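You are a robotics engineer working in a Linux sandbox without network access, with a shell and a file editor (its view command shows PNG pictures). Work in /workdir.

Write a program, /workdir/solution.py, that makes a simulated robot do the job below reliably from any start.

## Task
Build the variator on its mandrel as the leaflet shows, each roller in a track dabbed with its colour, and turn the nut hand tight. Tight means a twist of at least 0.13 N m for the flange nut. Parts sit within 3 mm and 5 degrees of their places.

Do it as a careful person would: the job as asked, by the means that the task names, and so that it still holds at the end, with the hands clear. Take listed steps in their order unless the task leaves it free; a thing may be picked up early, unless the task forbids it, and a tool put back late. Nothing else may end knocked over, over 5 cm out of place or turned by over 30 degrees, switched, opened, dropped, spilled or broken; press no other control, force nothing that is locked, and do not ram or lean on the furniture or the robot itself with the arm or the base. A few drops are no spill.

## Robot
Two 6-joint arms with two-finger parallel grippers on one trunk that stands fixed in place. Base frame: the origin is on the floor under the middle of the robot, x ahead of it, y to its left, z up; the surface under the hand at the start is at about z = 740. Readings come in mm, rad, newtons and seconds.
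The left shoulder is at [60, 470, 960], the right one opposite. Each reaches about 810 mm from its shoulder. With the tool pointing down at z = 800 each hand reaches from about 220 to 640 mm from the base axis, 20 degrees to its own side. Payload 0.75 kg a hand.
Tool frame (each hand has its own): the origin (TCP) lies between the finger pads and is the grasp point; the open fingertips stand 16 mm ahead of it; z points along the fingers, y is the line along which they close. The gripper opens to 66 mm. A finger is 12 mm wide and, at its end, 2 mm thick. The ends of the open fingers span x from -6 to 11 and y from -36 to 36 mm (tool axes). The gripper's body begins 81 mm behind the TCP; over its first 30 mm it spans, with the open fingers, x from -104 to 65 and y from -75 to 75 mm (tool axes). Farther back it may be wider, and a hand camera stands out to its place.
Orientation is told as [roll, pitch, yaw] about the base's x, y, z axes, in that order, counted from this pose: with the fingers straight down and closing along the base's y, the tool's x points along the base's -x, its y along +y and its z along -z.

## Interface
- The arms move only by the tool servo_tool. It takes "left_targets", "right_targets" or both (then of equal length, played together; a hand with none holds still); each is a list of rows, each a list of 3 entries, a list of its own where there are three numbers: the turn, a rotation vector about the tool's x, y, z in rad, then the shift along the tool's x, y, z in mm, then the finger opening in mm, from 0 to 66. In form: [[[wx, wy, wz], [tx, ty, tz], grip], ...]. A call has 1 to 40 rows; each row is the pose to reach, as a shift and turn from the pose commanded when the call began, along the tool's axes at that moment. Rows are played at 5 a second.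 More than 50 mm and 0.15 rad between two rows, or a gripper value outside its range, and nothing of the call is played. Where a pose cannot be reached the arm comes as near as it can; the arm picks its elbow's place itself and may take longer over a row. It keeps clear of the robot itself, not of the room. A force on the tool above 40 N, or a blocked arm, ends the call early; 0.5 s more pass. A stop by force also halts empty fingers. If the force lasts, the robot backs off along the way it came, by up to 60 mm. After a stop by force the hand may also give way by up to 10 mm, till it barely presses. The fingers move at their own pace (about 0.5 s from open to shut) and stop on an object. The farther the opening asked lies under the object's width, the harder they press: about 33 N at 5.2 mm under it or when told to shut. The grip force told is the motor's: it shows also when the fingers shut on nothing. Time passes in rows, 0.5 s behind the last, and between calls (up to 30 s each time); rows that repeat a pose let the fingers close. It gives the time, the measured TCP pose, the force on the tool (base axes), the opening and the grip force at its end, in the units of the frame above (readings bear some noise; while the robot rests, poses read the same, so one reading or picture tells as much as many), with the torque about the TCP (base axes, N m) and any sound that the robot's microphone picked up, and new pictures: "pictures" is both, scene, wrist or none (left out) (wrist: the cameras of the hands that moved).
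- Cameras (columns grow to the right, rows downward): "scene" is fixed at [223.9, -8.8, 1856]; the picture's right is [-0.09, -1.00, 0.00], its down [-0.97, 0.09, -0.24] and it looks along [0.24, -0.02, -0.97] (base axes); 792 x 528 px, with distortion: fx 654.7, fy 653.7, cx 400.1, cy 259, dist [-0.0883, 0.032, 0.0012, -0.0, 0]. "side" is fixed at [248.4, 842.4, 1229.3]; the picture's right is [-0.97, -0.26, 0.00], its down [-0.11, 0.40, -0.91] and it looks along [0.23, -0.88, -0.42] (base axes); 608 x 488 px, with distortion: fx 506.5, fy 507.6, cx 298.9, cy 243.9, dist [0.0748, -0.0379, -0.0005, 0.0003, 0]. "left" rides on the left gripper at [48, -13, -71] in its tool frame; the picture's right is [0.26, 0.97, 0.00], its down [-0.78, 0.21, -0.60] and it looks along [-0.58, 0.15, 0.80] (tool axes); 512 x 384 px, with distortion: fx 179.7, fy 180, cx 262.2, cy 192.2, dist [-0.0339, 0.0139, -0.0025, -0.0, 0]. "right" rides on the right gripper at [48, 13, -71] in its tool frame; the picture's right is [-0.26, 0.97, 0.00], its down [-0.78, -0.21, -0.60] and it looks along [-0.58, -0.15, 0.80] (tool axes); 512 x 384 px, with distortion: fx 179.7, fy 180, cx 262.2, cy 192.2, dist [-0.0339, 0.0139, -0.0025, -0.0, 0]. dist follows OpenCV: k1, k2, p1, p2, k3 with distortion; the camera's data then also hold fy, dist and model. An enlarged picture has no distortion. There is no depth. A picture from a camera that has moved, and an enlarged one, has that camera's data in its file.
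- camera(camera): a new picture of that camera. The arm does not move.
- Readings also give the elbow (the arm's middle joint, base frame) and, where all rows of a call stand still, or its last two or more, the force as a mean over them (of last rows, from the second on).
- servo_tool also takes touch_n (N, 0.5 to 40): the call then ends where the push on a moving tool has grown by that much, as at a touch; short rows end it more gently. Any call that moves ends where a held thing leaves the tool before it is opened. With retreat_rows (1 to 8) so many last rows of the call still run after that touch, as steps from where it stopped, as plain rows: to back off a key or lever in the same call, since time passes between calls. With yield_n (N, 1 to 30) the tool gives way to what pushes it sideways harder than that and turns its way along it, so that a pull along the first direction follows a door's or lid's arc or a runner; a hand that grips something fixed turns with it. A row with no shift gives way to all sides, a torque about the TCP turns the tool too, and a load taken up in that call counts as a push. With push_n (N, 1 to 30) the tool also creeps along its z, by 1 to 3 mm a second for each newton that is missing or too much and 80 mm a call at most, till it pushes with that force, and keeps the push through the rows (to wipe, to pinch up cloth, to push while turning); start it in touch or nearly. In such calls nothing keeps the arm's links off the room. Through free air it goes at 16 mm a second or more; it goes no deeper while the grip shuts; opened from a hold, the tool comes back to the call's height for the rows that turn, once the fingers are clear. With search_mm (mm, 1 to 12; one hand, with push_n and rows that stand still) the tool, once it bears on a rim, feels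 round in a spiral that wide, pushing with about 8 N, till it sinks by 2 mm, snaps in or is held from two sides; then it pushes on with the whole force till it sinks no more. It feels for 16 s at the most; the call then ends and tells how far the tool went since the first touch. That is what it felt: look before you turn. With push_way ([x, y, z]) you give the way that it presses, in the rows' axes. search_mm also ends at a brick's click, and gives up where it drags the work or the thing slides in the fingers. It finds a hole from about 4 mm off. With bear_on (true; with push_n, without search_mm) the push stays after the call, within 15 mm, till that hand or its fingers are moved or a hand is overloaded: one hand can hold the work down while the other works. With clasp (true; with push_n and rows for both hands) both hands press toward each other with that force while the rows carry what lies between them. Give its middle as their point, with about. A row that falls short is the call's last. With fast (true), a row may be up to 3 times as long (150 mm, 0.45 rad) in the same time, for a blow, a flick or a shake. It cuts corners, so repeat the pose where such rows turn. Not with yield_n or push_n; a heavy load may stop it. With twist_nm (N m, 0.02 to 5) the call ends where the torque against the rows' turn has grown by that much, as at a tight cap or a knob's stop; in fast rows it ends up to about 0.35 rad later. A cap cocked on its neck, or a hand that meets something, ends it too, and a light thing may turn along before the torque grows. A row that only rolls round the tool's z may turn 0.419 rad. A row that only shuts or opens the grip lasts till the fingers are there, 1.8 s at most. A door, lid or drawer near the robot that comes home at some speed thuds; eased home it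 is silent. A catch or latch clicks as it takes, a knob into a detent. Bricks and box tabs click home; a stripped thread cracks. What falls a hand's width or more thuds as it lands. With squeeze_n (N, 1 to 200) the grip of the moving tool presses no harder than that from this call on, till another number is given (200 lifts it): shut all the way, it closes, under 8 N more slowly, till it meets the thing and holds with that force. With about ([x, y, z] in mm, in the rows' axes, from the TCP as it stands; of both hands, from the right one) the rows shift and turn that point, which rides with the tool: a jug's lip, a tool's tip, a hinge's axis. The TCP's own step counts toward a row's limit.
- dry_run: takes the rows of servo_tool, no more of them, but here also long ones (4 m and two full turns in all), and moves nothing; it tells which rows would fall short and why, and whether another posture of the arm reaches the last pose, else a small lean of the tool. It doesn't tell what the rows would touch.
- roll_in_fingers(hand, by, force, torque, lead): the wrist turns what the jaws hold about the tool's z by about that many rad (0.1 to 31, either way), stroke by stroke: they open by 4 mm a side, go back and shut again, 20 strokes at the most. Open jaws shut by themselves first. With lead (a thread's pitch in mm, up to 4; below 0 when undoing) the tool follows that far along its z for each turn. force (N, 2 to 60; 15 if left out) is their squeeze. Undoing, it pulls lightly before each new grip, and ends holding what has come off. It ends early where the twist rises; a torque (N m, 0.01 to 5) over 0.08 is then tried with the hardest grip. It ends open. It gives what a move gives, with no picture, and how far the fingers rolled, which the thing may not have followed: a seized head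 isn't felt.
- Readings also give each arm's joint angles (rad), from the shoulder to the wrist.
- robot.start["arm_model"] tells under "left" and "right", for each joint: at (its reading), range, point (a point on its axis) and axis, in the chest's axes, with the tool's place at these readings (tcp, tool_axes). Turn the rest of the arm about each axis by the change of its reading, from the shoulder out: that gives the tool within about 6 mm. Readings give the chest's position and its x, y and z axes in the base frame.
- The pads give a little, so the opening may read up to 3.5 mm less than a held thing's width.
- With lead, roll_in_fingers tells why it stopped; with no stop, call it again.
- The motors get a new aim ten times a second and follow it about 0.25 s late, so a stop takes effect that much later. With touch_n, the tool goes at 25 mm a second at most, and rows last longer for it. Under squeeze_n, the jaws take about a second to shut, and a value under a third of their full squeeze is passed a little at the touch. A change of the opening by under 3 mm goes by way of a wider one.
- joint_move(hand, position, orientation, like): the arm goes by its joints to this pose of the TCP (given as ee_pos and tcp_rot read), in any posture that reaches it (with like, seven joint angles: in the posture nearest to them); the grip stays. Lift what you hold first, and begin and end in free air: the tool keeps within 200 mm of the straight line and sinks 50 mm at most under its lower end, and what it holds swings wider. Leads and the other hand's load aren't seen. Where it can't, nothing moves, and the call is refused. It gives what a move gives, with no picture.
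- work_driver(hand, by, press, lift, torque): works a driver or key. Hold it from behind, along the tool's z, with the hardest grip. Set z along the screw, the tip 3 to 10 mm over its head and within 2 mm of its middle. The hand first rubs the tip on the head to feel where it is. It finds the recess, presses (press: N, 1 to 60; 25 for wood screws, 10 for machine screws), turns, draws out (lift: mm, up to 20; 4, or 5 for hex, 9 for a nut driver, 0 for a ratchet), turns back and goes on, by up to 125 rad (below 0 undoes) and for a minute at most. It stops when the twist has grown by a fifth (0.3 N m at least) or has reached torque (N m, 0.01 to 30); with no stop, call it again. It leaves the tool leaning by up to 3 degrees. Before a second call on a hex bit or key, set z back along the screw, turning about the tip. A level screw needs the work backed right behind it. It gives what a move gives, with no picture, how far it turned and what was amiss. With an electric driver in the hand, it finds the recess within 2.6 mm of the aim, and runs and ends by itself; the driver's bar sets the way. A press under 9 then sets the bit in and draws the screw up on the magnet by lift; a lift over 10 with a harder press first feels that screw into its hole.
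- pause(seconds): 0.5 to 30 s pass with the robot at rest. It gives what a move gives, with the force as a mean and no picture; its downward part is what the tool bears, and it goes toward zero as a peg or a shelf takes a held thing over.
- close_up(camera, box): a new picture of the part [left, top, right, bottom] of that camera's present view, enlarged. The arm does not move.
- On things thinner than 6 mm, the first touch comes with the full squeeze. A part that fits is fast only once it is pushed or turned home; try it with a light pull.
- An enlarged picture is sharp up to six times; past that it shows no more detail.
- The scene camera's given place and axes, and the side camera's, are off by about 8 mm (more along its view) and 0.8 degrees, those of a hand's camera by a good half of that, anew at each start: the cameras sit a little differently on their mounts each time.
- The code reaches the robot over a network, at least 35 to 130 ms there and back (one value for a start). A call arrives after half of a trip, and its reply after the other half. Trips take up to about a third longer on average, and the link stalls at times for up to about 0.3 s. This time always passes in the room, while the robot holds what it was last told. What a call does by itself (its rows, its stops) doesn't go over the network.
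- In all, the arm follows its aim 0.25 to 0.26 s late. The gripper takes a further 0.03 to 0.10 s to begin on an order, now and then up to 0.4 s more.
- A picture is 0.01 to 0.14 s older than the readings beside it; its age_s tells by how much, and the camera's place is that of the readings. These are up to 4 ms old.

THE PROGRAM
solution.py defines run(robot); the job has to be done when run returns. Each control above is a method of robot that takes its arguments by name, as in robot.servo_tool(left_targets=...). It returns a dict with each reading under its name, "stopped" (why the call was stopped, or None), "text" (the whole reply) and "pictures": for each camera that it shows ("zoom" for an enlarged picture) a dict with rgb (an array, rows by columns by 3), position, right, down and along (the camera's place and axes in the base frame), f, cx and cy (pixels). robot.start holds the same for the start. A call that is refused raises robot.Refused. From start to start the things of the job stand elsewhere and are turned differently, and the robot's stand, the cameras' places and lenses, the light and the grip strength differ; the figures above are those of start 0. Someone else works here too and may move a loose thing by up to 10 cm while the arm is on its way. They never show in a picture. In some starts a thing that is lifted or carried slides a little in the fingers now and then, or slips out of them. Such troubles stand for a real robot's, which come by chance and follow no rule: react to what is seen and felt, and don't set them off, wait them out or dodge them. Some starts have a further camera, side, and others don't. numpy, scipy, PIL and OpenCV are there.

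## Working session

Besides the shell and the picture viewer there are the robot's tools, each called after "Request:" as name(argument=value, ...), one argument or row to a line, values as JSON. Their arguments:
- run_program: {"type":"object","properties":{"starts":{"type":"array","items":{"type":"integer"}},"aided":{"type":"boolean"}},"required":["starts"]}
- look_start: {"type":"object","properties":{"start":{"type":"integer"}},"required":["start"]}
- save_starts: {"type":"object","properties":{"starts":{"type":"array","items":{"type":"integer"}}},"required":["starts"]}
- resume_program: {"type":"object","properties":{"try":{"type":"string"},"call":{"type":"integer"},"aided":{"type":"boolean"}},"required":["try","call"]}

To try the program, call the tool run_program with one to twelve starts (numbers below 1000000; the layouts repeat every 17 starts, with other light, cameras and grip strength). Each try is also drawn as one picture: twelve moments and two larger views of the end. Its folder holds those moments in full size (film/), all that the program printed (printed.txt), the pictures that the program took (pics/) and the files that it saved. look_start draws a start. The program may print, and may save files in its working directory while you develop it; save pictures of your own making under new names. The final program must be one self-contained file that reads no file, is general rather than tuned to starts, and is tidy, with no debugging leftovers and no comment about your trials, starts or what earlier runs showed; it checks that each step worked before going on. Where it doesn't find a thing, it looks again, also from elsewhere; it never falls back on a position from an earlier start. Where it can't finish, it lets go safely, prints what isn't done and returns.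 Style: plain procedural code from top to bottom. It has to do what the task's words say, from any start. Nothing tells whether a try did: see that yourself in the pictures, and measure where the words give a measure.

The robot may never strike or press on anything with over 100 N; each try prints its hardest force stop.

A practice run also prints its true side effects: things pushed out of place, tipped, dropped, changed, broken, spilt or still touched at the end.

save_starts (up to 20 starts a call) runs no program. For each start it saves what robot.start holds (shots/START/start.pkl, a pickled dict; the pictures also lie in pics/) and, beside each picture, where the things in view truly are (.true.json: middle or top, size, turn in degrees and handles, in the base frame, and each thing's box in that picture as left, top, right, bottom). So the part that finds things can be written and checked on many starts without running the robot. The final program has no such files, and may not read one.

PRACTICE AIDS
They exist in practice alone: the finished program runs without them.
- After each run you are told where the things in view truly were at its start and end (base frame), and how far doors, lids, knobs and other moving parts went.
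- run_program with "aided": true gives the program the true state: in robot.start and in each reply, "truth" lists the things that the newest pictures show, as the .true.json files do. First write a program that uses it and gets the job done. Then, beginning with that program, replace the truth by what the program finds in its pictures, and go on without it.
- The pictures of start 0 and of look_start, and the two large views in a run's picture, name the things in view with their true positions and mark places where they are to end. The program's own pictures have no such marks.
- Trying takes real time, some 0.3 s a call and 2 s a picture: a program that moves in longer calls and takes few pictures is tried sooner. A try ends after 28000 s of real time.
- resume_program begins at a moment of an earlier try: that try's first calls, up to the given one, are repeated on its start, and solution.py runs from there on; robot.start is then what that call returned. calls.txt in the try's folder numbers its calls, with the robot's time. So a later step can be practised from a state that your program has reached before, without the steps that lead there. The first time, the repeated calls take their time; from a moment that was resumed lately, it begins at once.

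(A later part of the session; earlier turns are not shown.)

```bash
cd /workdir; cat dev/a_base.py dev/b_shape.py dev/c_fit.py
```

```text
import numpy as np
import cv2
from scipy.spatial.transform import Rotation

cv2.setNumThreads(1)
UP = np.array([0.0, 0.0, 1.0])
DOWN = np.diag([-1.0, 1.0, -1.0])
TABLE = 740.0
HANDS = ("left", "right")
SHOULDER = {"left": np.array([60.0, 470.0, 960.0]), "right": np.array([60.0, -470.0, 960.0])}
SIGN = {"left": np.array([-1, 1, 1, -1, 1, -1]), "right": np.ones(6)}
UPPER, CRANK, FORE, HAND = 305.85, 0.19595, 300.0, 199.75
W = {}


def rz(a):
    c, s = np.cos(a), np.sin(a)
    o = 0 * c
    return np.moveaxis(np.array([[c, -s, o], [s, c, o], [o, o, o + 1]]), (0, 1), (-2, -1))


def ry(a):
    c, s = np.cos(a), np.sin(a)
    o = 0 * c
    return np.moveaxis(np.array([[c, o, s], [o, o + 1, o], [-s, o, c]]), (0, 1), (-2, -1))


def turn(v):
    return cv2.Rodrigues(np.array(v, float))[0]


def rotvec(R):
    return Rotation.from_matrix(R).as_rotvec()


def pose(p=(0, 0, 0), R=np.eye(3)):
    p, R = np.asarray(p, float), np.asarray(R, float)
    T = np.zeros(np.broadcast_shapes(p.shape[:-1], R.shape[:-2]) + (4, 4))
    T[..., :3, :3], T[..., :3, 3], T[..., 3, 3] = R, p, 1
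    return T


def inv(T):
    R = np.swapaxes(T[..., :3, :3], -1, -2)
    return pose(-(R @ T[..., :3, 3:])[..., 0], R)


def apply(T, X):
    return np.asarray(X, float) @ T[:3, :3].T + T[:3, 3]


def shifted(T, d):
    return pose(T[..., :3, 3] + d, T[..., :3, :3])


def unit(v):
    return v / (np.linalg.norm(v, axis=-1, keepdims=True) + 1e-12)


def wrap(a, period=2 * np.pi):
    return (a + period / 2) % period - period / 2


def tool_axes(yaw, tilt):
    """Fingers down, turned by yaw, their tips then swung by tilt away from the hand camera."""
    return rz(yaw) @ ry(-tilt) @ DOWN


def forward(h, q):
    A = rz(q[..., 0])
    B = A @ ry(q[..., 1] + q[..., 2])
    R = B @ rz(q[..., 3]) @ ry(q[..., 4]) @ rz(q[..., 5])
    p = SHOULDER[h] + UPPER * (A @ ry(q[..., 1] + CRANK))[..., 2] + FORE * B[..., 2] + HAND * R[..., 2]
    return pose(p, R)


def inverse(h, T):
    """Joint angles for tool poses; a pose out of reach gives a straight elbow."""
    w = T[..., :3, 3] - HAND * T[..., :3, 2] - SHOULDER[h]
    r = np.hypot(w[..., 0], w[..., 1])
    bend = np.arccos(np.clip((r * r + w[..., 2] ** 2 - UPPER ** 2 - FORE ** 2) / (2 * UPPER * FORE), -1, 1))
    q0 = np.arctan2(w[..., 1], w[..., 0])
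    q1 = np.arctan2(r, w[..., 2]) - np.arctan2(FORE * np.sin(bend), UPPER + FORE * np.cos(bend)) - CRANK
    M = np.swapaxes(rz(q0) @ ry(q1 + bend + CRANK), -1, -2) @ T[..., :3, :3]
    return np.stack([q0, q1, bend + CRANK, np.arctan2(M[..., 1, 2], M[..., 0, 2]),
                     np.arccos(np.clip(M[..., 2, 2], -1, 1)), np.arctan2(M[..., 2, 1], -M[..., 2, 0])], -1)


# ---------------------------------------------------------------- shapes

BLOCK_EDGES = np.array([(0, 1), (1, 2), (2, 3), (3, 0), (4, 5), (5, 6), (6, 7), (7, 4), (0, 4), (1, 5), (2, 6), (3, 7)])
BLOCK_FACES = np.array([(0, 1, 2), (4, 5, 6), (0, 1, 5), (1, 2, 6), (2, 3, 7), (3, 0, 4)])


def block(x0, x1, y0, y1, z0, z1, yaw=0.0):
    """The eight corners of a box, lower four first, turned about z."""
    return np.array([(x, y, z) for z in (z0, z1) for x, y in ((x0, y0), (x1, y0), (x1, y1), (x0, y1))], float) @ rz(yaw).T


def outline(points, closed=True):
    points = np.array(points, float)
    return [(points[k - 1], points[k]) for k in range(0 if closed else 1, len(points))]


def shape(tubes=(), blocks=(), circles=(), sides=(), lines=(), step=1.0):
    """A solid (tubes and convex blocks) with points along the edges that show in a picture.

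    tubes: inner radius, outer radius, z0, z1[, x, y]; circles: radius, z[, x, y[, first and last angle]];
    sides: radius, z0, z1[, x, y] of round walls, whose outlines depend on the view; lines: pairs of points."""
    X, D, S = [np.zeros((0, 3))], [np.zeros((0, 3))], [np.zeros((0, 4))]
    for c in circles:
        r, z, x, y, a0, a1 = tuple(c) + (0, 0, 0, 0, 0, 2 * np.pi)[len(c):]
        n = max(6, round((a1 - a0) * round(r) / step))
        a = a0 + (a1 - a0) * (np.arange(n) + 0.5) / n
        X.append(np.stack([x + r * np.cos(a), y + r * np.sin(a), z + 0 * a], 1))
        D.append(np.stack([-np.sin(a), np.cos(a), 0 * a], 1))
    for a, b in lines:
        a, b = np.array(a, float), np.array(b, float)
        n = max(1, round(round(np.linalg.norm(b - a)) / step))
        X.append(a + np.outer((np.arange(n) + 0.5) / n, b - a))
        D.append(np.tile(unit(b - a), (n, 1)))
    for s in sides:
        r, z0, z1, x, y = (tuple(s) + (0, 0))[:5]
        n = max(1, round(round(z1 - z0) / step))
        S += [[(x, y, z0 + (z1 - z0) * (k + 0.5) / n, r * sign) for k in range(n) for sign in (-1, 1)]]
    corners = np.array(blocks, float).reshape(-1, 8, 3)
    F = corners[:, BLOCK_FACES]
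    normal = unit(np.cross(F[:, :, 1] - F[:, :, 0], F[:, :, 2] - F[:, :, 0]))
    normal *= np.sign(((F[:, :, 0] - corners.mean(1)[:, None]) * normal).sum(2))[..., None]
    tubes = np.array([(tuple(t) + (0, 0))[:6] for t in tubes], float).reshape(-1, 6)
    a = np.arange(24) * np.pi / 12
    hull = np.vstack([corners.reshape(-1, 3)] + [np.stack([x + r * np.cos(a), y + r * np.sin(a), z + 0 * a], 1)
                                                 for _, r, z0, z1, x, y in tubes for z in (z0, z1)])
    middle = (hull.min(0) + hull.max(0)) / 2
    return dict(X=np.vstack(X), D=np.vstack(D), sides=np.vstack(S), tubes=tubes, normal=normal,
                offset=(normal * F[:, :, 0]).sum(2), hull=hull, middle=middle, step=step,
                radius=np.linalg.norm(hull - middle, axis=1).max())


def distance(m, X):
    """How far points lie outside a shape (below zero inside), in the shape's frame."""
    d = np.full(len(X), 1e3)
    for r0, r1, z0, z1, x, y in m["tubes"]:
        r = np.hypot(X[:, 0] - x, X[:, 1] - y)
        a = np.maximum(r - r1, r0 - r) if r0 else r - r1
        b = np.maximum(z0 - X[:, 2], X[:, 2] - z1)
        d = np.minimum(d, np.where((a > 0) & (b > 0), np.hypot(a, b), np.maximum(a, b)))
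    for normal, offset in zip(m["normal"], m["offset"]):
        d = np.minimum(d, (normal @ X.T - offset[:, None]).max(0))
    return d


def hidden(m, X, eye, shrink=0.15):
    """Which points the shape hides from the eye, both given in the shape's frame."""
    V = unit(eye - X) + 1e-9
    far = np.linalg.norm(eye - X, axis=1)
    out = np.zeros(len(X), bool)
    a = V[:, 0] ** 2 + V[:, 1] ** 2
    for r0, r1, z0, z1, x, y in m["tubes"]:
        px, py = X[:, 0] - x, X[:, 1] - y
        mid = -(px * V[:, 0] + py * V[:, 1]) / a
        miss = (px + mid * V[:, 0]) ** 2 + (py + mid * V[:, 1]) ** 2
        outer = np.sqrt(np.maximum((r1 - shrink) ** 2 - miss, 0) / a)
        inner = np.sqrt(np.maximum((r0 + shrink) ** 2 * (r0 > 0) - miss, 0) / a)
        ta, tb = (z0 + shrink - X[:, 2]) / V[:, 2], (z1 - shrink - X[:, 2]) / V[:, 2]
        t0 = np.maximum(np.maximum(np.minimum(ta, tb), mid - outer), 0)
        t1 = np.minimum(np.minimum(np.maximum(ta, tb), mid + outer), far)
        out |= (t1 > t0) & ((t0 < mid - inner) | (t1 > mid + inner))
    if len(m["normal"]):
        rate = m["normal"] @ V.T
        t = (m["offset"][..., None] - shrink - m["normal"] @ X.T) / rate
        t0 = np.where(rate < 0, t, 0).max(1).clip(0)
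        out |= (np.minimum(np.where(rate > 0, t, 1e9).min(1), far) > t0).any(0)
    return out


def edge_points(m, eye):
    """All edge points of a shape with their directions, the outlines of its round walls included."""
    s = m["sides"]
    v = eye[:2] - s[:, :2]
    a = np.arctan2(v[:, 1], v[:, 0]) + np.sign(s[:, 3]) * np.arccos(np.minimum(np.abs(s[:, 3]) / np.hypot(*v.T), 1))
    walls = s[:, :3] + np.abs(s[:, 3:]) * np.stack([np.cos(a), np.sin(a), 0 * a], 1)
    return np.vstack([m["X"], walls]), np.vstack([m["D"], np.tile(UP, (len(s), 1))])


# ---------------------------------------------------------------- fitting shapes to pictures

def make_view(picture, T):
    rgb = picture["rgb"]
    soft = cv2.GaussianBlur(rgb.astype(np.float32), (0, 0), 0.9)
    gx, gy = cv2.Sobel(soft, -1, 1, 0, scale=0.125), cv2.Sobel(soft, -1, 0, 1, scale=0.125)
    grain = np.median(np.sqrt((gx[::4, ::4] ** 2).sum(2))) + 0.15
    return dict(rgb=soft, gx=gx, gy=gy, grain=grain, T=T, f=picture["f"], c=np.array([picture["cx"], picture["cy"]]),
                size=np.array(rgb.shape[1::-1]), fingers=[])


def project(v, X):
    Y = apply(inv(v["T"]), X)
    return v["c"] + v["f"] * Y[..., :2] / np.maximum(Y[..., 2:], 1.0), Y[..., 2]


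def ray(v, u):
    u = np.asarray(u, float)
    return unit(np.concatenate([(u - v["c"]) / v["f"], np.ones(u.shape[:-1] + (1,))], -1)) @ v["T"][:3, :3].T


def on_level(v, u, z):
    d = ray(v, u)
    return v["T"][:3, 3] + d * (z - v["T"][2, 3]) / np.minimum(d[..., 2:], -1e-3)


def in_sight(v, X, others):
    """Which points lie in the picture and are hidden neither by the fingers nor by the other shapes."""
    u, depth = project(v, X)
    ok = (depth > 10) & (u > 3).all(1) & (u < v["size"] - 4).all(1)
    eye = v["T"][:3, 3]
    for m, T, shrink in v["fingers"] + [(m, T, 0.15) for m, T in others]:
        to_shape = inv(T)
        d, e = X[ok] - eye, apply(T, m["middle"]) - eye
        along = np.clip(d @ e / (d * d).sum(1), 0, 1)
        k = np.flatnonzero(ok)[np.linalg.norm(d * along[:, None] - e, axis=1) < m["radius"] - shrink]
        if len(k):
            ok[k] = ~hidden(m, apply(to_shape, X[k]), apply(to_shape, eye), shrink)
    return ok


def seen_edges(v, m, T, others=()):
    X, D = edge_points(m, apply(inv(T), v["T"][:3, 3]))
    ok = in_sight(v, apply(T, X), [(m, T)] + list(others))
    return X[ok], D[ok]


def edge_lines(v, X, D):
    """Where edge points fall in the picture, and the normals of their edges there."""
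    u, depth = project(v, X)
    t = unit(project(v, X + 0.1 * D)[0] - u)
    return u, np.stack([-t[:, 1], t[:, 0]], 1), depth


def sample(image, u):
    u = u.astype(np.float32)
    return cv2.remap(image, u[..., 0], u[..., 1], cv2.INTER_LINEAR, borderMode=cv2.BORDER_REPLICATE)


def match_edges(v, u, n, sigma):
    """For each edge point, the likeliest edge of the picture along its normal: its offset and its weight."""
    reach = int(2.5 * sigma + 2)
    s = np.arange(-reach, reach + 1.0)
    at = u[:, None] + s[:, None] * n[:, None]
    gx, gy = sample(v["gx"], at), sample(v["gy"], at)
    nx, ny = n[:, :1, None], n[:, 1:, None]
    g = np.linalg.norm(gx * nx + gy * ny, axis=2)
    astray = np.linalg.norm(gy * nx - gx * ny, axis=2)
    a, b, c = g[:, :-2], g[:, 1:-1], g[:, 2:]
    peak = (b >= a) & (b > c) & (astray[:, 1:-1] < 0.6 * b)
    offset = s[1:-1] + np.clip(0.5 * (a - c) / np.minimum(a - 2 * b + c, -1e-6), -0.5, 0.5)
    weight = peak * b * b / (b * b + (5 * v["grain"]) ** 2) * np.exp(-0.5 * (offset / sigma) ** 2)
    k = np.arange(len(u)), weight.argmax(1)
    return offset[k], weight[k]


def edge_jacobian(v, X, u, n, depth, pivot):
    """How the edges move along their normals when the shape shifts or turns about the pivot."""
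    w = (u - v["c"]) / v["f"]
    g = np.column_stack([n, -(n * w).sum(1)]) * (v["f"] / depth)[:, None] @ v["T"][:3, :3].T
    return np.hstack([g, np.cross(X - pivot, g)])


def nudge(T, d, pivot):
    R = turn(d[3:])
    return pose(pivot + d[:3] + R @ (T[:3, 3] - pivot), R @ T[:3, :3])


def spread(xy, z, tilt, yaw):
    """The weights of a belief about a pose, from its spreads in mm and degrees."""
    return np.diag(1 / np.r_[xy, xy, z, np.radians([tilt, tilt, yaw])] ** 2)


def fit(views, m, T, belief, others=(), sigmas=(4, 2.5, 1.6, 1.1, 1.0), expected=None):
    """Moves a shape till its edges lie on those of the pictures.

    Gives the pose, the share of its edges that were found, how many were in sight, and the weights of the result."""
    expected = T if expected is None else expected
    score, count, H = 0.0, 0, np.zeros((6, 6))
    for k, sigma in enumerate(sigmas):
        if k % 2 == 0:
            seen = [seen_edges(v, m, T, others) for v in views]
        count = sum(len(X) for X, _ in seen)
        if count < 8:
            return T, 0.0, count, H
        for _ in range(2):
            pivot = apply(T, m["middle"])
            H, b, score = np.zeros((6, 6)), np.zeros(6), 0.0
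            for v, (X, D) in zip(views, seen):
                if len(X):
                    X = apply(T, X)
                    u, n, depth = edge_lines(v, X, D @ T[:3, :3].T)
                    offset, weight = match_edges(v, u, n, sigma)
                    J = edge_jacobian(v, X, u, n, depth, pivot)
                    score += weight.sum() / count
                    weight = weight * min(1, 60 / len(X)) / (0.25 * sigma ** 2 + (0.06 * v["f"] / depth) ** 2)
                    H += J.T * weight @ J
                    b += J.T * weight @ offset
            back = np.r_[apply(expected, m["middle"]) - pivot, cv2.Rodrigues(expected[:3, :3] @ T[:3, :3].T)[0][:, 0]]
            T = nudge(T, np.linalg.solve(H + belief, b + belief @ back), pivot)
    return T, score, count, H


def edge_maps(v, shrink):
    """How strongly the picture, made smaller, shows an edge near each pixel, for each of eight directions."""
    if ("maps", shrink) not in v:
        small = cv2.resize(v["rgb"], None, fx=1 / shrink, fy=1 / shrink, interpolation=cv2.INTER_AREA)
        gx, gy = cv2.Sobel(small, -1, 1, 0, scale=0.125), cv2.Sobel(small, -1, 0, 1, scale=0.125)
        xx, yy, xy = (gx * gx).sum(2), (gy * gy).sum(2), (gx * gy).sum(2)
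        power = xx + yy + 1e-6
        floor = (5 * v["grain"] * np.sqrt(shrink)) ** 2
        strength = power / (power + floor + 0.35 * cv2.dilate(power, np.ones((5, 5))))
        maps = []
        for a in np.arange(8) * np.pi / 4:
            agree = np.maximum(((xx - yy) * np.float32(np.cos(a)) + 2 * xy * np.float32(np.sin(a))) / power, 0)
            near = cv2.GaussianBlur(strength * agree ** 2, (0, 0), 0.7)
            maps.append(near - 0.6 * cv2.blur(near, (9, 9)))
        v["maps", shrink] = np.array(maps)
    return v["maps", shrink]


def search(v, m, guesses, reach, others=(), shrink=2, most=120):
    """Slides each guessed pose up to reach mm across the picture; gives (score, pose), best first."""
    found = []
    maps = edge_maps(v, shrink)
    for T in guesses:
        X, D = seen_edges(v, m, T, others)
        if len(X) < 8:
            continue
        k = np.linspace(0, len(X) - 1, min(most, len(X))).astype(int)
        u, n, depth = edge_lines(v, apply(T, X[k]), D[k] @ T[:3, :3].T)
        r = int(min(reach * v["f"] / np.median(depth) / shrink, 90)) + 1
        if ("padded", shrink, r) not in v:
            v["padded", shrink, r] = np.pad(maps, ((0, 0), (r + 1, r + 1), (r + 1, r + 1)))
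        padded = v["padded", shrink, r]
        total = np.zeros((2 * r + 1, 2 * r + 1), np.float32)
        way = np.round(np.arctan2(n[:, 1], n[:, 0]) * 8 / np.pi).astype(int) % 8
        for w, (x, y) in zip(way, np.round((u + 0.5) / shrink - 0.5).astype(int) + 1):
            total += padded[w, y:y + 2 * r + 1, x:x + 2 * r + 1]
        y, x = np.unravel_index(total.argmax(), total.shape)
        middle = apply(T, m["middle"])
        to = project(v, middle)[0] + np.array([x - r, y - r]) * shrink
        found.append((total[y, x] / len(k), shifted(T, slide(v, middle, to))))
    return sorted(found, key=lambda f: -f[0])


def slide(v, X, u):
    """The shift that brings a point to a pixel: level where the view is steep enough, else across the view."""
    d, eye = ray(v, u), v["T"][:3, 3]
    return (on_level(v, u, X[2]) if d[2] < -0.35 else eye + d * np.linalg.norm(X - eye)) - X
```

```bash
cd /workdir; cat dev/g1.py dev/e5.py dv.py meas.py m1.py lg.py mont.py show_truth.py
```

```text
import pickle, time
def log(tag, r, **kw):
    d = {k: v for k, v in r.items() if k not in ('pictures', 'text')}
    d['pictures'] = {c: {k: v for k, v in p.items() if k != 'rgb'} for c, p in r.get('pictures', {}).items()}
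    d['tag'] = tag; d.update(kw)
    d['files'] = {}
    for c, p in r.get('pictures', {}).items():
        W['n'] = W.get('n', 0) + 1
        d['files'][c] = f = 'v%03d_%s.png' % (W['n'], c)
        cv2.imwrite(f, p['rgb'][..., ::-1])
    pickle.dump(d, open('log.pkl', 'ab'))
    return r
def readq(h, r):
    return inverse(h, pose(r[h + '_ee_pos'], Rotation.from_euler('xyz', r[h + '_tcp_rot']).as_matrix() @ DOWN))
def lag(q, d):
    reach = UPPER * np.sin(q[1] + CRANK) * 0.9 + FORE * np.sin(q[1] + q[2]) * 0.5
    e1 = -0.002 - 0.004 * reach / 400 if d[1] > 0 else -0.006 - 0.036 * reach / 400
    return np.array([0.005 * d[0], e1, -0.009 + 0.004 * d[2], 0.001 * d[3], 0.002 * d[4], 0.004 * d[5]])
def sync(h):
    T = forward(h, W['q', h]); q = W['q', h]
    r = W['robot'].joint_move(hand=h, position=T[:3, 3].tolist(), orientation=Rotation.from_matrix(T[:3, :3] @ DOWN).as_euler('xyz').tolist(), like=np.insert(q * SIGN[h], 2, 0).tolist())
    W['c', h] = q.copy(); W['q', h] = readq(h, r)
def go(h, way, grip=66, tag='', **kw):
    qs = []; q0 = W['q', h]
    for q in way:
        T0, T1 = forward(h, q0), forward(h, q)
        n = int(max(1, np.ceil(np.linalg.norm(T1[:3, 3] - T0[:3, 3]) / 35), np.ceil(np.linalg.norm(rotvec(T0[:3, :3].T @ T1[:3, :3])) / 0.1), np.ceil(np.abs(q - q0).max() / 0.1)))
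        d = np.sign(q - q0)
        qs += [q0 + (q - q0) * k / n + lag(q, d) for k in range(1, n + 1)]
        q0 = q
    qs.append(qs[-1])
    while qs:
        part, qs = qs[:40], qs[40:]
        D = inv(forward(h, W['c', h])) @ forward(h, np.array(part))
        rows = [[rotvec(x[:3, :3]).tolist(), x[:3, 3].tolist(), grip] for x in D]
        r = W['robot'].servo_tool(**{h + '_targets': rows}, **(kw if not qs else {}))
        W['c', h] = part[-1]; W['q', h] = readq(h, r)
        if r['stopped']: W['c', h] = W['q', h]; break
    log('go', r, hand=h, want=way[-1], dirs=d, qc=part[-1], q=W['q', h], label=tag)
    if r['stopped']: print(tag, r['stopped'])
    return r
HP = np.array([[x * a, y * b, z] for a in (-1, 0, 1) for b in (-1, -0.6, 0, 0.6, 1) for x, y, z in ((9, 36, 16), (15, 42, -5), (22, 48, -25), (30, 58, -50), (30, 75, -81))] + [[x, y, z] for x in (40, 65) for y in (-25, 25) for z in (-57, -85)] + [[x, y, z] for x in (-70, -120) for y in (-25, 25) for z in (-100, -140)], float)
def high(h, q, z=905):
    T = forward(h, q)
    return inverse(h, shifted(T, [0, 0, max(0, z - apply(T, HP)[:, 2].min())]))
def shot(c, view, X, rad, tag):
    d = np.array(X) - view['position']
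    x = np.array([d @ view['right'], d @ view['down'], d @ view['along']])
    u = np.array([view['cx'], view['cy']]) + view['f'] * x[:2] / x[2]
    H, Wd = view['rgb'].shape[:2]
    s = np.clip(view['f'] * rad / x[2], H / 12, H / 2 - 2)
    u = np.clip(u, [s * Wd / H, s], [Wd - s * Wd / H, H - s])
    return log('zoom', W['robot'].close_up(camera=c, box=[int(u[0] - s * Wd / H), int(u[1] - s), int(u[0] + s * Wd / H), int(u[1] + s)]), cam=c, label=tag)
def view(h, X, dyaw, tilt, zmin, rad, tag, grip=66):
    X = np.array(X, float); s = X - SHOULDER[h]
    R = tool_axes(np.arctan2(s[1], s[0]) + np.radians(dyaw), np.radians(tilt))
    a = R @ unit(np.array([-0.5, 0.15 if h == 'left' else -0.15, 0.87]))
    c = np.array([48, -13 if h == 'left' else 13, -71.0])
    for dist in np.arange(90, 400, 5):
        p = X - a * dist - R @ c
        Y = apply(pose(p, R), HP); r = np.hypot(*(Y[:, :2] - where('mandrel')[:2]).T); rf = np.hypot(*(Y[:, :2] - where('face')[:2]).T)
        if Y[:, 2].min() > zmin and not np.any((r < 35) & (Y[:, 2] < 900) | (r < 105) & (Y[:, 2] < 825) | (rf < 80) & (Y[:, 2] < 820)): break
    q = inverse(h, pose(p, R))
    if q[2] < 0.5 or q[4] < 0.15 or abs(q[5]) > 3: print('skip', tag, dyaw, tilt); return
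    r = go(h, [high(h, W['q', h]), high(h, q), q], grip, tag, pictures='wrist')
    shot(h, r['pictures'][h], X, rad, tag)
def park(h):
    go(h, [high(h, W['q', h]), inverse(h, pose([330, 400 if h == 'left' else -400, 1020], tool_axes(0, 0)))], tag='park')
def start(robot):
    W['robot'] = robot
    log('start', robot.start)
    for h in HANDS:
        W['q', h] = readq(h, robot.start); sync(h)
def where(name, k=0):
    return [t['centre'] for t in W['robot'].start['truth'] if name in t['name']][k]
def run(robot):
    start(robot)
    P = robot.start['pictures']
    M = where('mandrel')
    park('left')
    if where('mandrel')[0] < 400:
        p = np.array([400, -180, 960.]); d = unit(P['side']['position'] - p - [0, 0, 60]); z = unit(-UP + d * d[2])
        for R, g in ((np.stack([np.cross(-d, z), -d, z], 1), 66), (np.stack([-d, np.cross(z, -d), z], 1), 66), (np.stack([-d, np.cross(z, -d), z], 1), 20)):
            go('right', [inverse('right', pose(p, R))], g)
            shot('side', P['side'], p - 70 * z, 115, 'hand'); shot('side', P['side'], p - 15 * z, 30, 'hand')
    park('right')
    for c in ('scene', 'side'):
        log('cam', robot.camera(camera=c), cam=c)
        for n, r in (('mandrel', 85), ('face', 70), ('ramp', 60), ('gear', 70), ('boss', 40)): shot(c, P[c], where(n), r, n)
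    h = 'left'
    for dy, t in ((0, 5), (0, 30)): view(h, np.array(M) + [0, 0, 5], dy, t, 800, 95, 'mandrel')
    view(h, np.array(M) + [0, 0, -25], 0, 45, 765, 95, 'mandrel')
    view(h, np.array(M) + [0, 0, 55], 0, 40, 860, 35, 'tip')
    for dy, t in ((0, 0), (150, 25), (-70, 10), (60, 20), (0, 30), (-20, 50)): view(h, where('face'), dy, t, 765, 75, 'face')
    for n in ('boss', 'ring', 'shim'):
        for dy, t in ((0, 0), (30, 25)): view(h, where(n), dy, t, 815 if n == 'boss' else 785, 40, n)
    if where('mandrel')[0] < 400:
        for dy, t in ((0, 0), (30, 25), (0, 45)): view(h, [522, 326, 755], dy, t, 775, 40, 'nut')
    park(h); h = 'right'
    for dy, t in ((0, -10), (50, 15), (0, 35)): view(h, where('ramp'), dy, t, 795, 65, 'ramp')
    for dy, t in ((0, 0), (-40, 20)): view(h, where('gear'), dy, t, 785, 35, 'gear')
    for dy, t in ((0, 0), (20, 20)): view(h, np.array(where('gear')) + [52, 0, 0], dy, t, 785, 35, 'washer')
    for dy, t in ((0, 0), (70, 20)): view(h, where('yellow'), dy, t, 785, 35, 'roller')
    for k in range(3):
        for dy, t in ((-40, 10), (40, 20)): view(h, where('slider', k), dy, t, 780, 30, 'slider')
    park(h)
import sys,glob,pickle
import numpy as np,cv2
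from lg import load_log
from mont import mont
np.set_printoptions(linewidth=200,suppress=True,precision=2)
for f in ('a_base','b_shape','c_fit'): exec(open(f'/workdir/dev/{f}.py').read())
def camT(p):
    u,_,vt=np.linalg.svd(np.stack([p['right'],p['down'],p['along']],1)); return pose(p['position'],u@vt)
def loadview(run,n):
    for d in load_log(run):
        for c,f in d['files'].items():
            if int(f[1:4])==n:
                p=dict(d['pictures'][c]); im=cv2.imread(f'{run}/{f}')[...,::-1]
                if 'dist' in p:
                    K=np.array([[p['f'],0,p['cx']],[0,p['fy'],p['cy']],[0,0,1]]); K2=K.copy(); K2[1,1]=p['f']
                    im=cv2.undistort(im,K,p['dist'],None,K2)
                p['rgb']=im; v=make_view(p,camT(p)); v['raw']=im; v['name']=f'{run[-2:]}/{n}'; v['cam']=d.get('cam',c); return v
def draw(v,items,scale=1,others=()):
    im=cv2.resize(np.ascontiguousarray(v['raw'][...,::-1]),None,fx=scale,fy=scale,interpolation=cv2.INTER_CUBIC)
    for m,T in items:
        X,D=seen_edges(v,m,T,others)
        if len(X)==0: continue
        u,n,_=edge_lines(v,apply(T,X),D@T[:3,:3].T); o,w=match_edges(v,u,n,1.0)
        for p,ww in zip(u,w): cv2.circle(im,tuple((((p+0.5)*scale-0.5)*16).astype(int)),14,(0,255,0) if ww>0.4 else (255,0,255),-1,cv2.LINE_AA,4)
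    cv2.putText(im,v.get('name',''),(3,14),0,0.5,(0,0,255),1)
    return im
from dv import *
third=2*np.pi/3
def mandrel(p):
    b=block(-75,75,-65,65,0,p['hb'])
    return shape(tubes=[(0,p['R'],p['z0'],p['z1']),(0,40,p['z1'],p['z1']+3),(0,22,p['z1'],p['z1']+7),(0,7.5,50,p['zs']),(0,5.6,120,p['zt']),(0,48,p['hb']+12,p['z0'])],blocks=[b],
      circles=[(p['R'],p['z1']),(p['R'],p['z0']),(p['rs'],p['zc']),(p['rs'],p['zs']),(p['rt'],p['zt'])],sides=[(p['rs'],p['zc'],p['zs']),(p['rth'],p['zs']+2,p['zt']-1)],lines=b[BLOCK_EDGES],step=2)
mandrel.p=dict(hb=16,R=58,z0=44,z1=46.5,zc=57,zs=122,zt=137.5,rs=7.5,rt=5.2,rth=5.7)
def pulley(p):
    ribs=[block(p['r0'],p['r1'],-p['rw'],p['rw'],15,p['rz'],k*third) for k in range(3)]
    lines=[e for b in ribs for e in b[BLOCK_EDGES[4:]]]
    dabs=[]
    for k in range(6):
        a=np.pi/6+k*np.pi/3; t=np.arange(12)*np.pi/6
        dabs+=outline((np.stack([p['dr']+p['dd']*np.cos(t)*np.cos(p['da']/10),p['dd']*np.sin(t),p['dz']+p['dd']*np.cos(t)*np.sin(p['da']/10)],1))@rz(a).T)
    return shape(tubes=[(p['Ri'],p['Ro'],12,p['zr']),(12.4,p['Rf'],p['f0'],p['f1']),(p['hi'],p['ho'],0,p['hz'])],blocks=ribs,
      circles=[(p['Ri'],p['zr']),(p['Ro'],p['zr']),(p['Rf'],p['f0']),(p['Rf'],p['f1']),(p['Ro'],p['f1']),(p['hi'],p['hz']),(p['ho'],p['hz'])],sides=[(p['Ro'],p['f1'],p['zr']),(p['ho'],26,p['hz'])],lines=lines+dabs,step=2)
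pulley.p=dict(Ri=53,Ro=56,zr=37,Rf=59,f0=11,f1=13,hi=12.8,ho=16,hz=37,r0=43,r1=53,rw=1.6,rz=45,dr=44,dz=27,dd=4.5,da=7.8)
def setup(model,run,ns,c,z,yaws,reach=35):
    m=model(model.p); out=[]
    for n in ns:
        v=loadview(run,n)
        if v['cam'] in HANDS: v['T']=sagged(v)
        G=[pose([c[0],c[1],z],rz(np.radians(y))) for y in yaws]
        best=None
        for s,T in search(v,m,G,reach,shrink=4)[:3]:
            r=fit([v],m,T,spread(10,6,3,10),sigmas=(10,8,6,4,3,2,1.5))
            if best is None or r[1]>best[1]: best=r
        out.append([v,best[0]]); print(v['name'],best[1].round(2),best[0][:3,3]-[c[0],c[1],z],np.degrees(rotvec(best[0][:3,:3])))
    return out
def sagged(v): return v['T']
def adjust(model,obs,fixed=(),sigmas=(5,4,3,3,2,2,1.5,1.2,1,1),belief=None,wp=0.3):
    p=dict(model.p); keys=[k for k in p if k not in fixed]; nk=len(keys)
    belief=spread(10,10,5,10) if belief is None else belief
    for sg in sigmas:
        m=model(p); ms=[]
        for k in keys:
            for e in (0.01,-0.01):
                mm=model({**p,k:p[k]+e})
                if len(mm['X'])==len(m['X']) and len(mm['sides'])==len(m['sides']): break
            ms.append((mm,e))
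        A=np.eye(nk)*wp; B=np.zeros(nk); keep=[]; sc=[]
        for o in obs:
            v,T=o; eye=apply(inv(T),v['T'][:3,3]); X,D=edge_points(m,eye); ok=in_sight(v,apply(T,X),[(m,T)])
            Xw=apply(T,X[ok]); u,n,dep=edge_lines(v,Xw,D[ok]@T[:3,:3].T); off,w=match_edges(v,u,n,sg); sc.append(w.mean())
            piv=apply(T,m['middle']); J=edge_jacobian(v,Xw,u,n,dep,piv)
            K=np.stack([(((edge_points(mm,eye)[0]-X)[ok]/e)@T[:3,:3].T*J[:,:3]).sum(1) for mm,e in ms],1)
            w=w/(0.25*sg*sg); H=J.T*w@J+belief; C=J.T*w@K; b=J.T*w@off; Hi=np.linalg.inv(H)
            A+=K.T*w@K-C.T@Hi@C; B+=K.T*w@off-C.T@Hi@b; keep.append((Hi,C,b,piv))
        d=np.linalg.solve(A,B)
        for o,(Hi,C,b,piv) in zip(obs,keep): o[1]=nudge(o[1],Hi@(b-C@d),piv)
        for k,x in zip(keys,d): p[k]+=x
    sd=dict(zip(keys,np.sqrt(np.diag(np.linalg.inv(A)))))
    print(model.__name__,' '.join(f"{k}={p[k]:.2f}"+(f"({sd[k]:.2f})" if k in sd and sd[k]>0.06 else '') for k in p),np.array(sc))
    model.p=p; return model(p)
A,B='runs/009_start13','runs/009_start11'
from meas import *
o=setup(mandrel,A,[12,18,24,26,23,25],(358,22),740,[1])+setup(mandrel,B,[6,12,18,20,17,19],(466,61),740,[-17])
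m=adjust(mandrel,o)
for v,T in o: print(v['name'],T[:3,3],np.degrees(rotvec(T[:3,:3])))
mont([draw(v,[(m,T)]) for v,T in o[:4]+o[6:8]],'pics/m.png',3,600,450)
import pickle,glob,sys
def load_log(d):
    f = open(d + '/log.pkl', 'rb'); L = []
    while True:
        try: L.append(pickle.load(f))
        except EOFError: return L
if __name__=='__main__':
    print(' '.join(f"{f[1:4]}:{d.get('label',c)}" for d in load_log(sys.argv[1]) for c,f in d['files'].items() if c=='zoom'))
import sys,cv2,numpy as np
def mont(files,out,cols=3,w=512,h=384,label=True):
    ims=[]
    for f in files:
        a=cv2.imread(f) if isinstance(f,str) else f
        s=min(w/a.shape[1],h/a.shape[0]); a=cv2.resize(a,None,fx=s,fy=s,interpolation=cv2.INTER_AREA if s<1 else cv2.INTER_CUBIC)
        b=np.zeros((h,w,3),np.uint8); b[:min(h,a.shape[0]),:min(w,a.shape[1])]=a[:h,:w]
        if label and isinstance(f,str): cv2.putText(b,f.split('/')[-1][:-4],(3,14),0,0.45,(255,0,255),1)
        ims.append(b)
    while len(ims)%cols: ims.append(np.zeros((h,w,3),np.uint8))
    cv2.imwrite(out,np.vstack([np.hstack(ims[i:i+cols]) for i in range(0,len(ims),cols)]))
if __name__=='__main__':
    cols=int(sys.argv[1]); w=int(sys.argv[2]); mont(sys.argv[3:],'/workdir/pics/m.png',cols,w,w*3//4)
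import json,glob,pickle,sys
for s in map(int,sys.argv[1:]):
    T={}
    for f in glob.glob(f'shots/{s}/pics/*.true.json'):
        for t in json.load(open(f))['things']:
            T[(t['name'],tuple(t['centre']))]=t
    print('==',s, [f.split('_')[-1] for f in glob.glob(f'shots/{s}/pics/*.png')])
    for k in sorted(T):
        t=T[k]; print('  ',t['name'],t['centre'],t['size'],t['yaw'],t['tilt'],t['foot_top_z'],{a:b for a,b in t.items() if a not in('name','centre','size','yaw','tilt','foot_top_z','box')} or '')
```

View /workdir/start0/pics/000_scene.png

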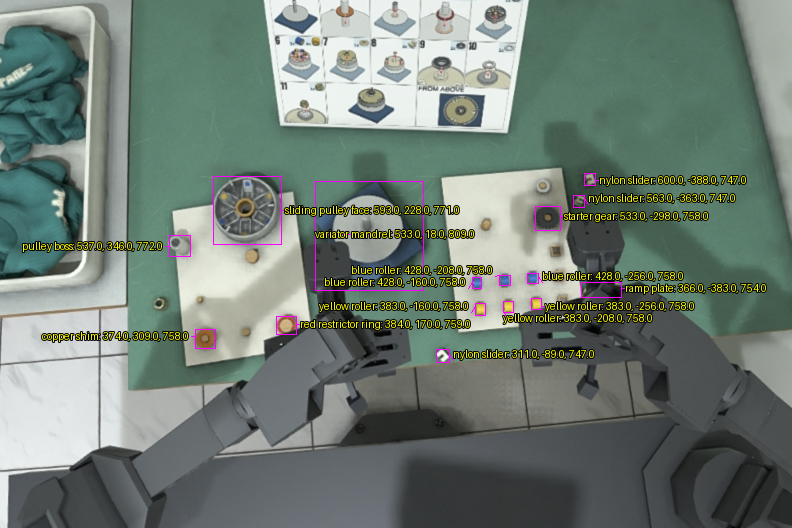

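```bash
cd /workdir; python3 lg.py runs/009_start13; ls runs/002_start15/pics runs/003_start15/pics; cd runs/009_start13; python3 ../../mont.py 3 600 v030* v032* v034* v036* v038* v013*
```

```text
005:hand 006:hand 007:hand 008:hand 009:hand 010:hand 012:mandrel 013:face 014:ramp 015:gear 016:boss 018:mandrel 019:face 020:ramp 021:gear 022:boss 024:mandrel 026:mandrel 028:tip 030:face 032:face 034:face 036:face 038:face 040:boss 042:boss 044:ring 046:ring 048:shim 050:shim 052:nut 054:nut 056:ramp 058:ramp 060:gear 062:gear 064:washer 066:washer 068:roller 070:roller 072:slider
runs/002_start15/pics:
000_left.json
000_left.png
000_right.json
000_right.png
000_scene.json
000_scene.png
000_side.json
000_side.png
001_zoom.json
001_zoom.png
002_zoom.json
002_zoom.png
003_zoom.json
003_zoom.png
004_zoom.json
004_zoom.png
005_zoom.json
005_zoom.png
006_zoom.json
006_zoom.png
007_zoom.json
007_zoom.png
008_zoom.json
008_zoom.png
009_zoom.json
009_zoom.png

runs/003_start15/pics:
000_left.json
000_left.png
000_right.json
000_right.png
000_scene.json
000_scene.png
000_side.json
000_side.png
004_left.json
004_left.png
005_zoom.json
005_zoom.png
010_left.json
010_left.png
011_zoom.json
011_zoom.png
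012_zoom.json
012_zoom.png
017_left.json
017_left.png
018_zoom.json
018_zoom.png
023_right.json
023_right.png
024_zoom.json
024_zoom.png
028_right.json
028_right.png
029_zoom.json
029_zoom.png
034_right.json
034_right.png
035_zoom.json
035_zoom.png
040_right.json
040_right.png
041_zoom.json
041_zoom.png
046_right.json
046_right.png
047_zoom.json
047_zoom.png
```

View /workdir/pics/m.png

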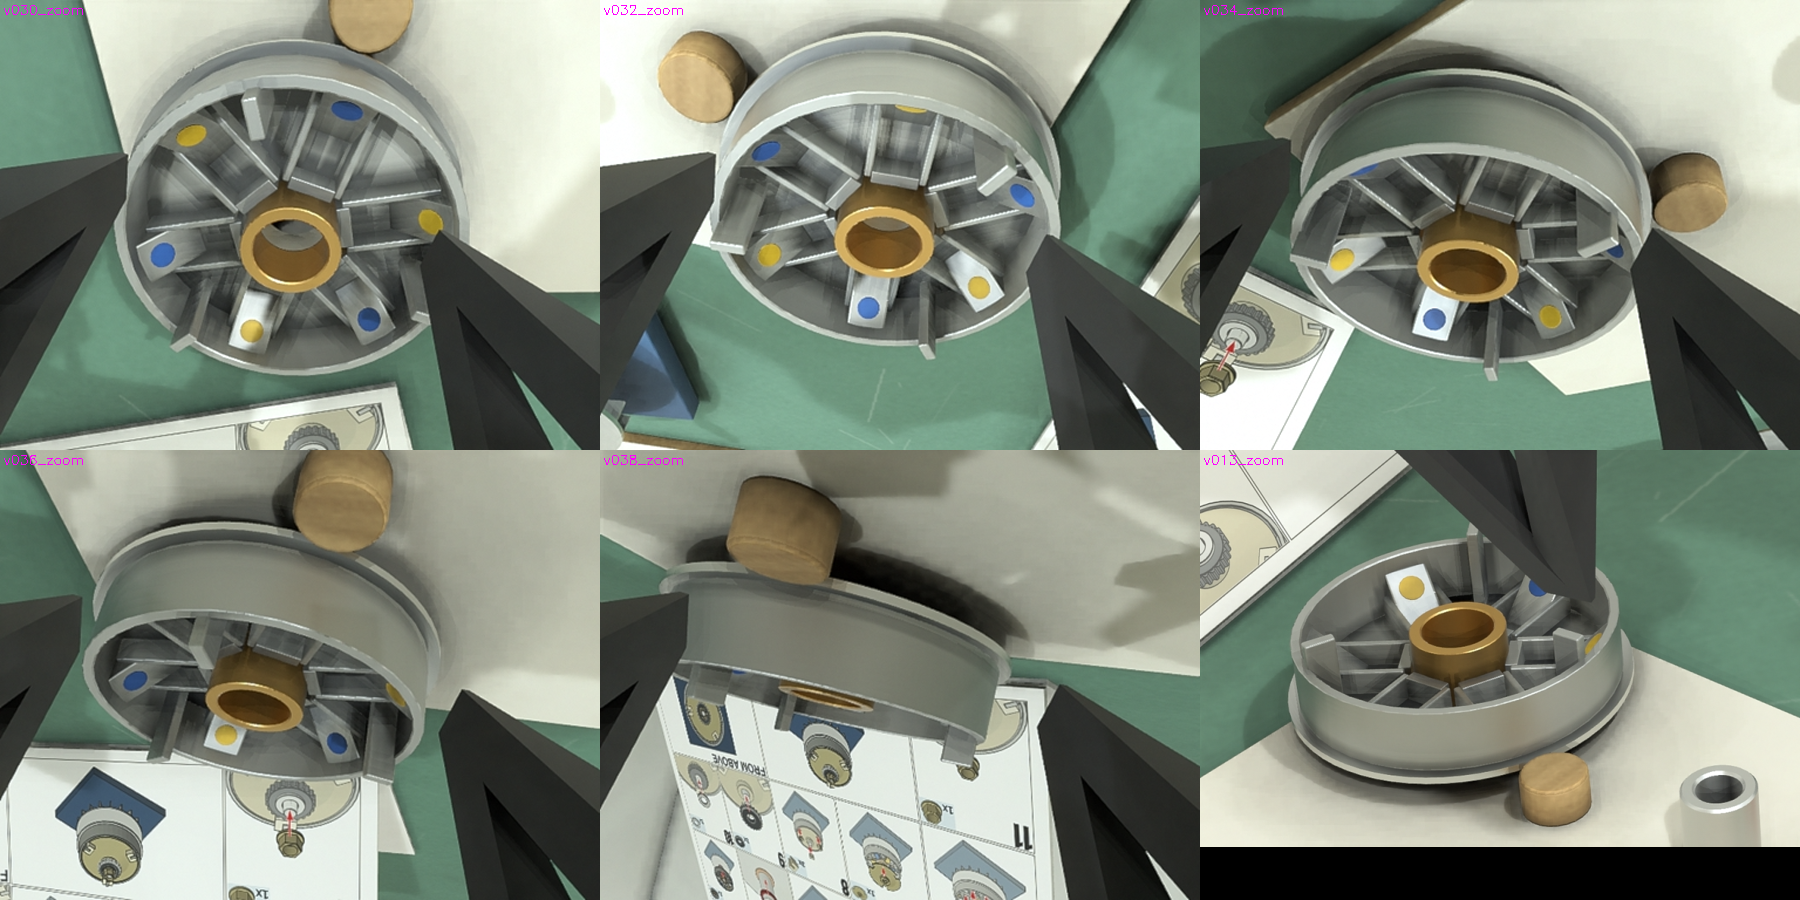

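```bash
cd /workdir/runs/009_start13; python3 ../../mont.py 4 480 v024* v026* v028* v040* v044* v048* v052* v054* v056* v058* v060* v062* v064* v068* v070* v072*
```

```text
(no output)
```

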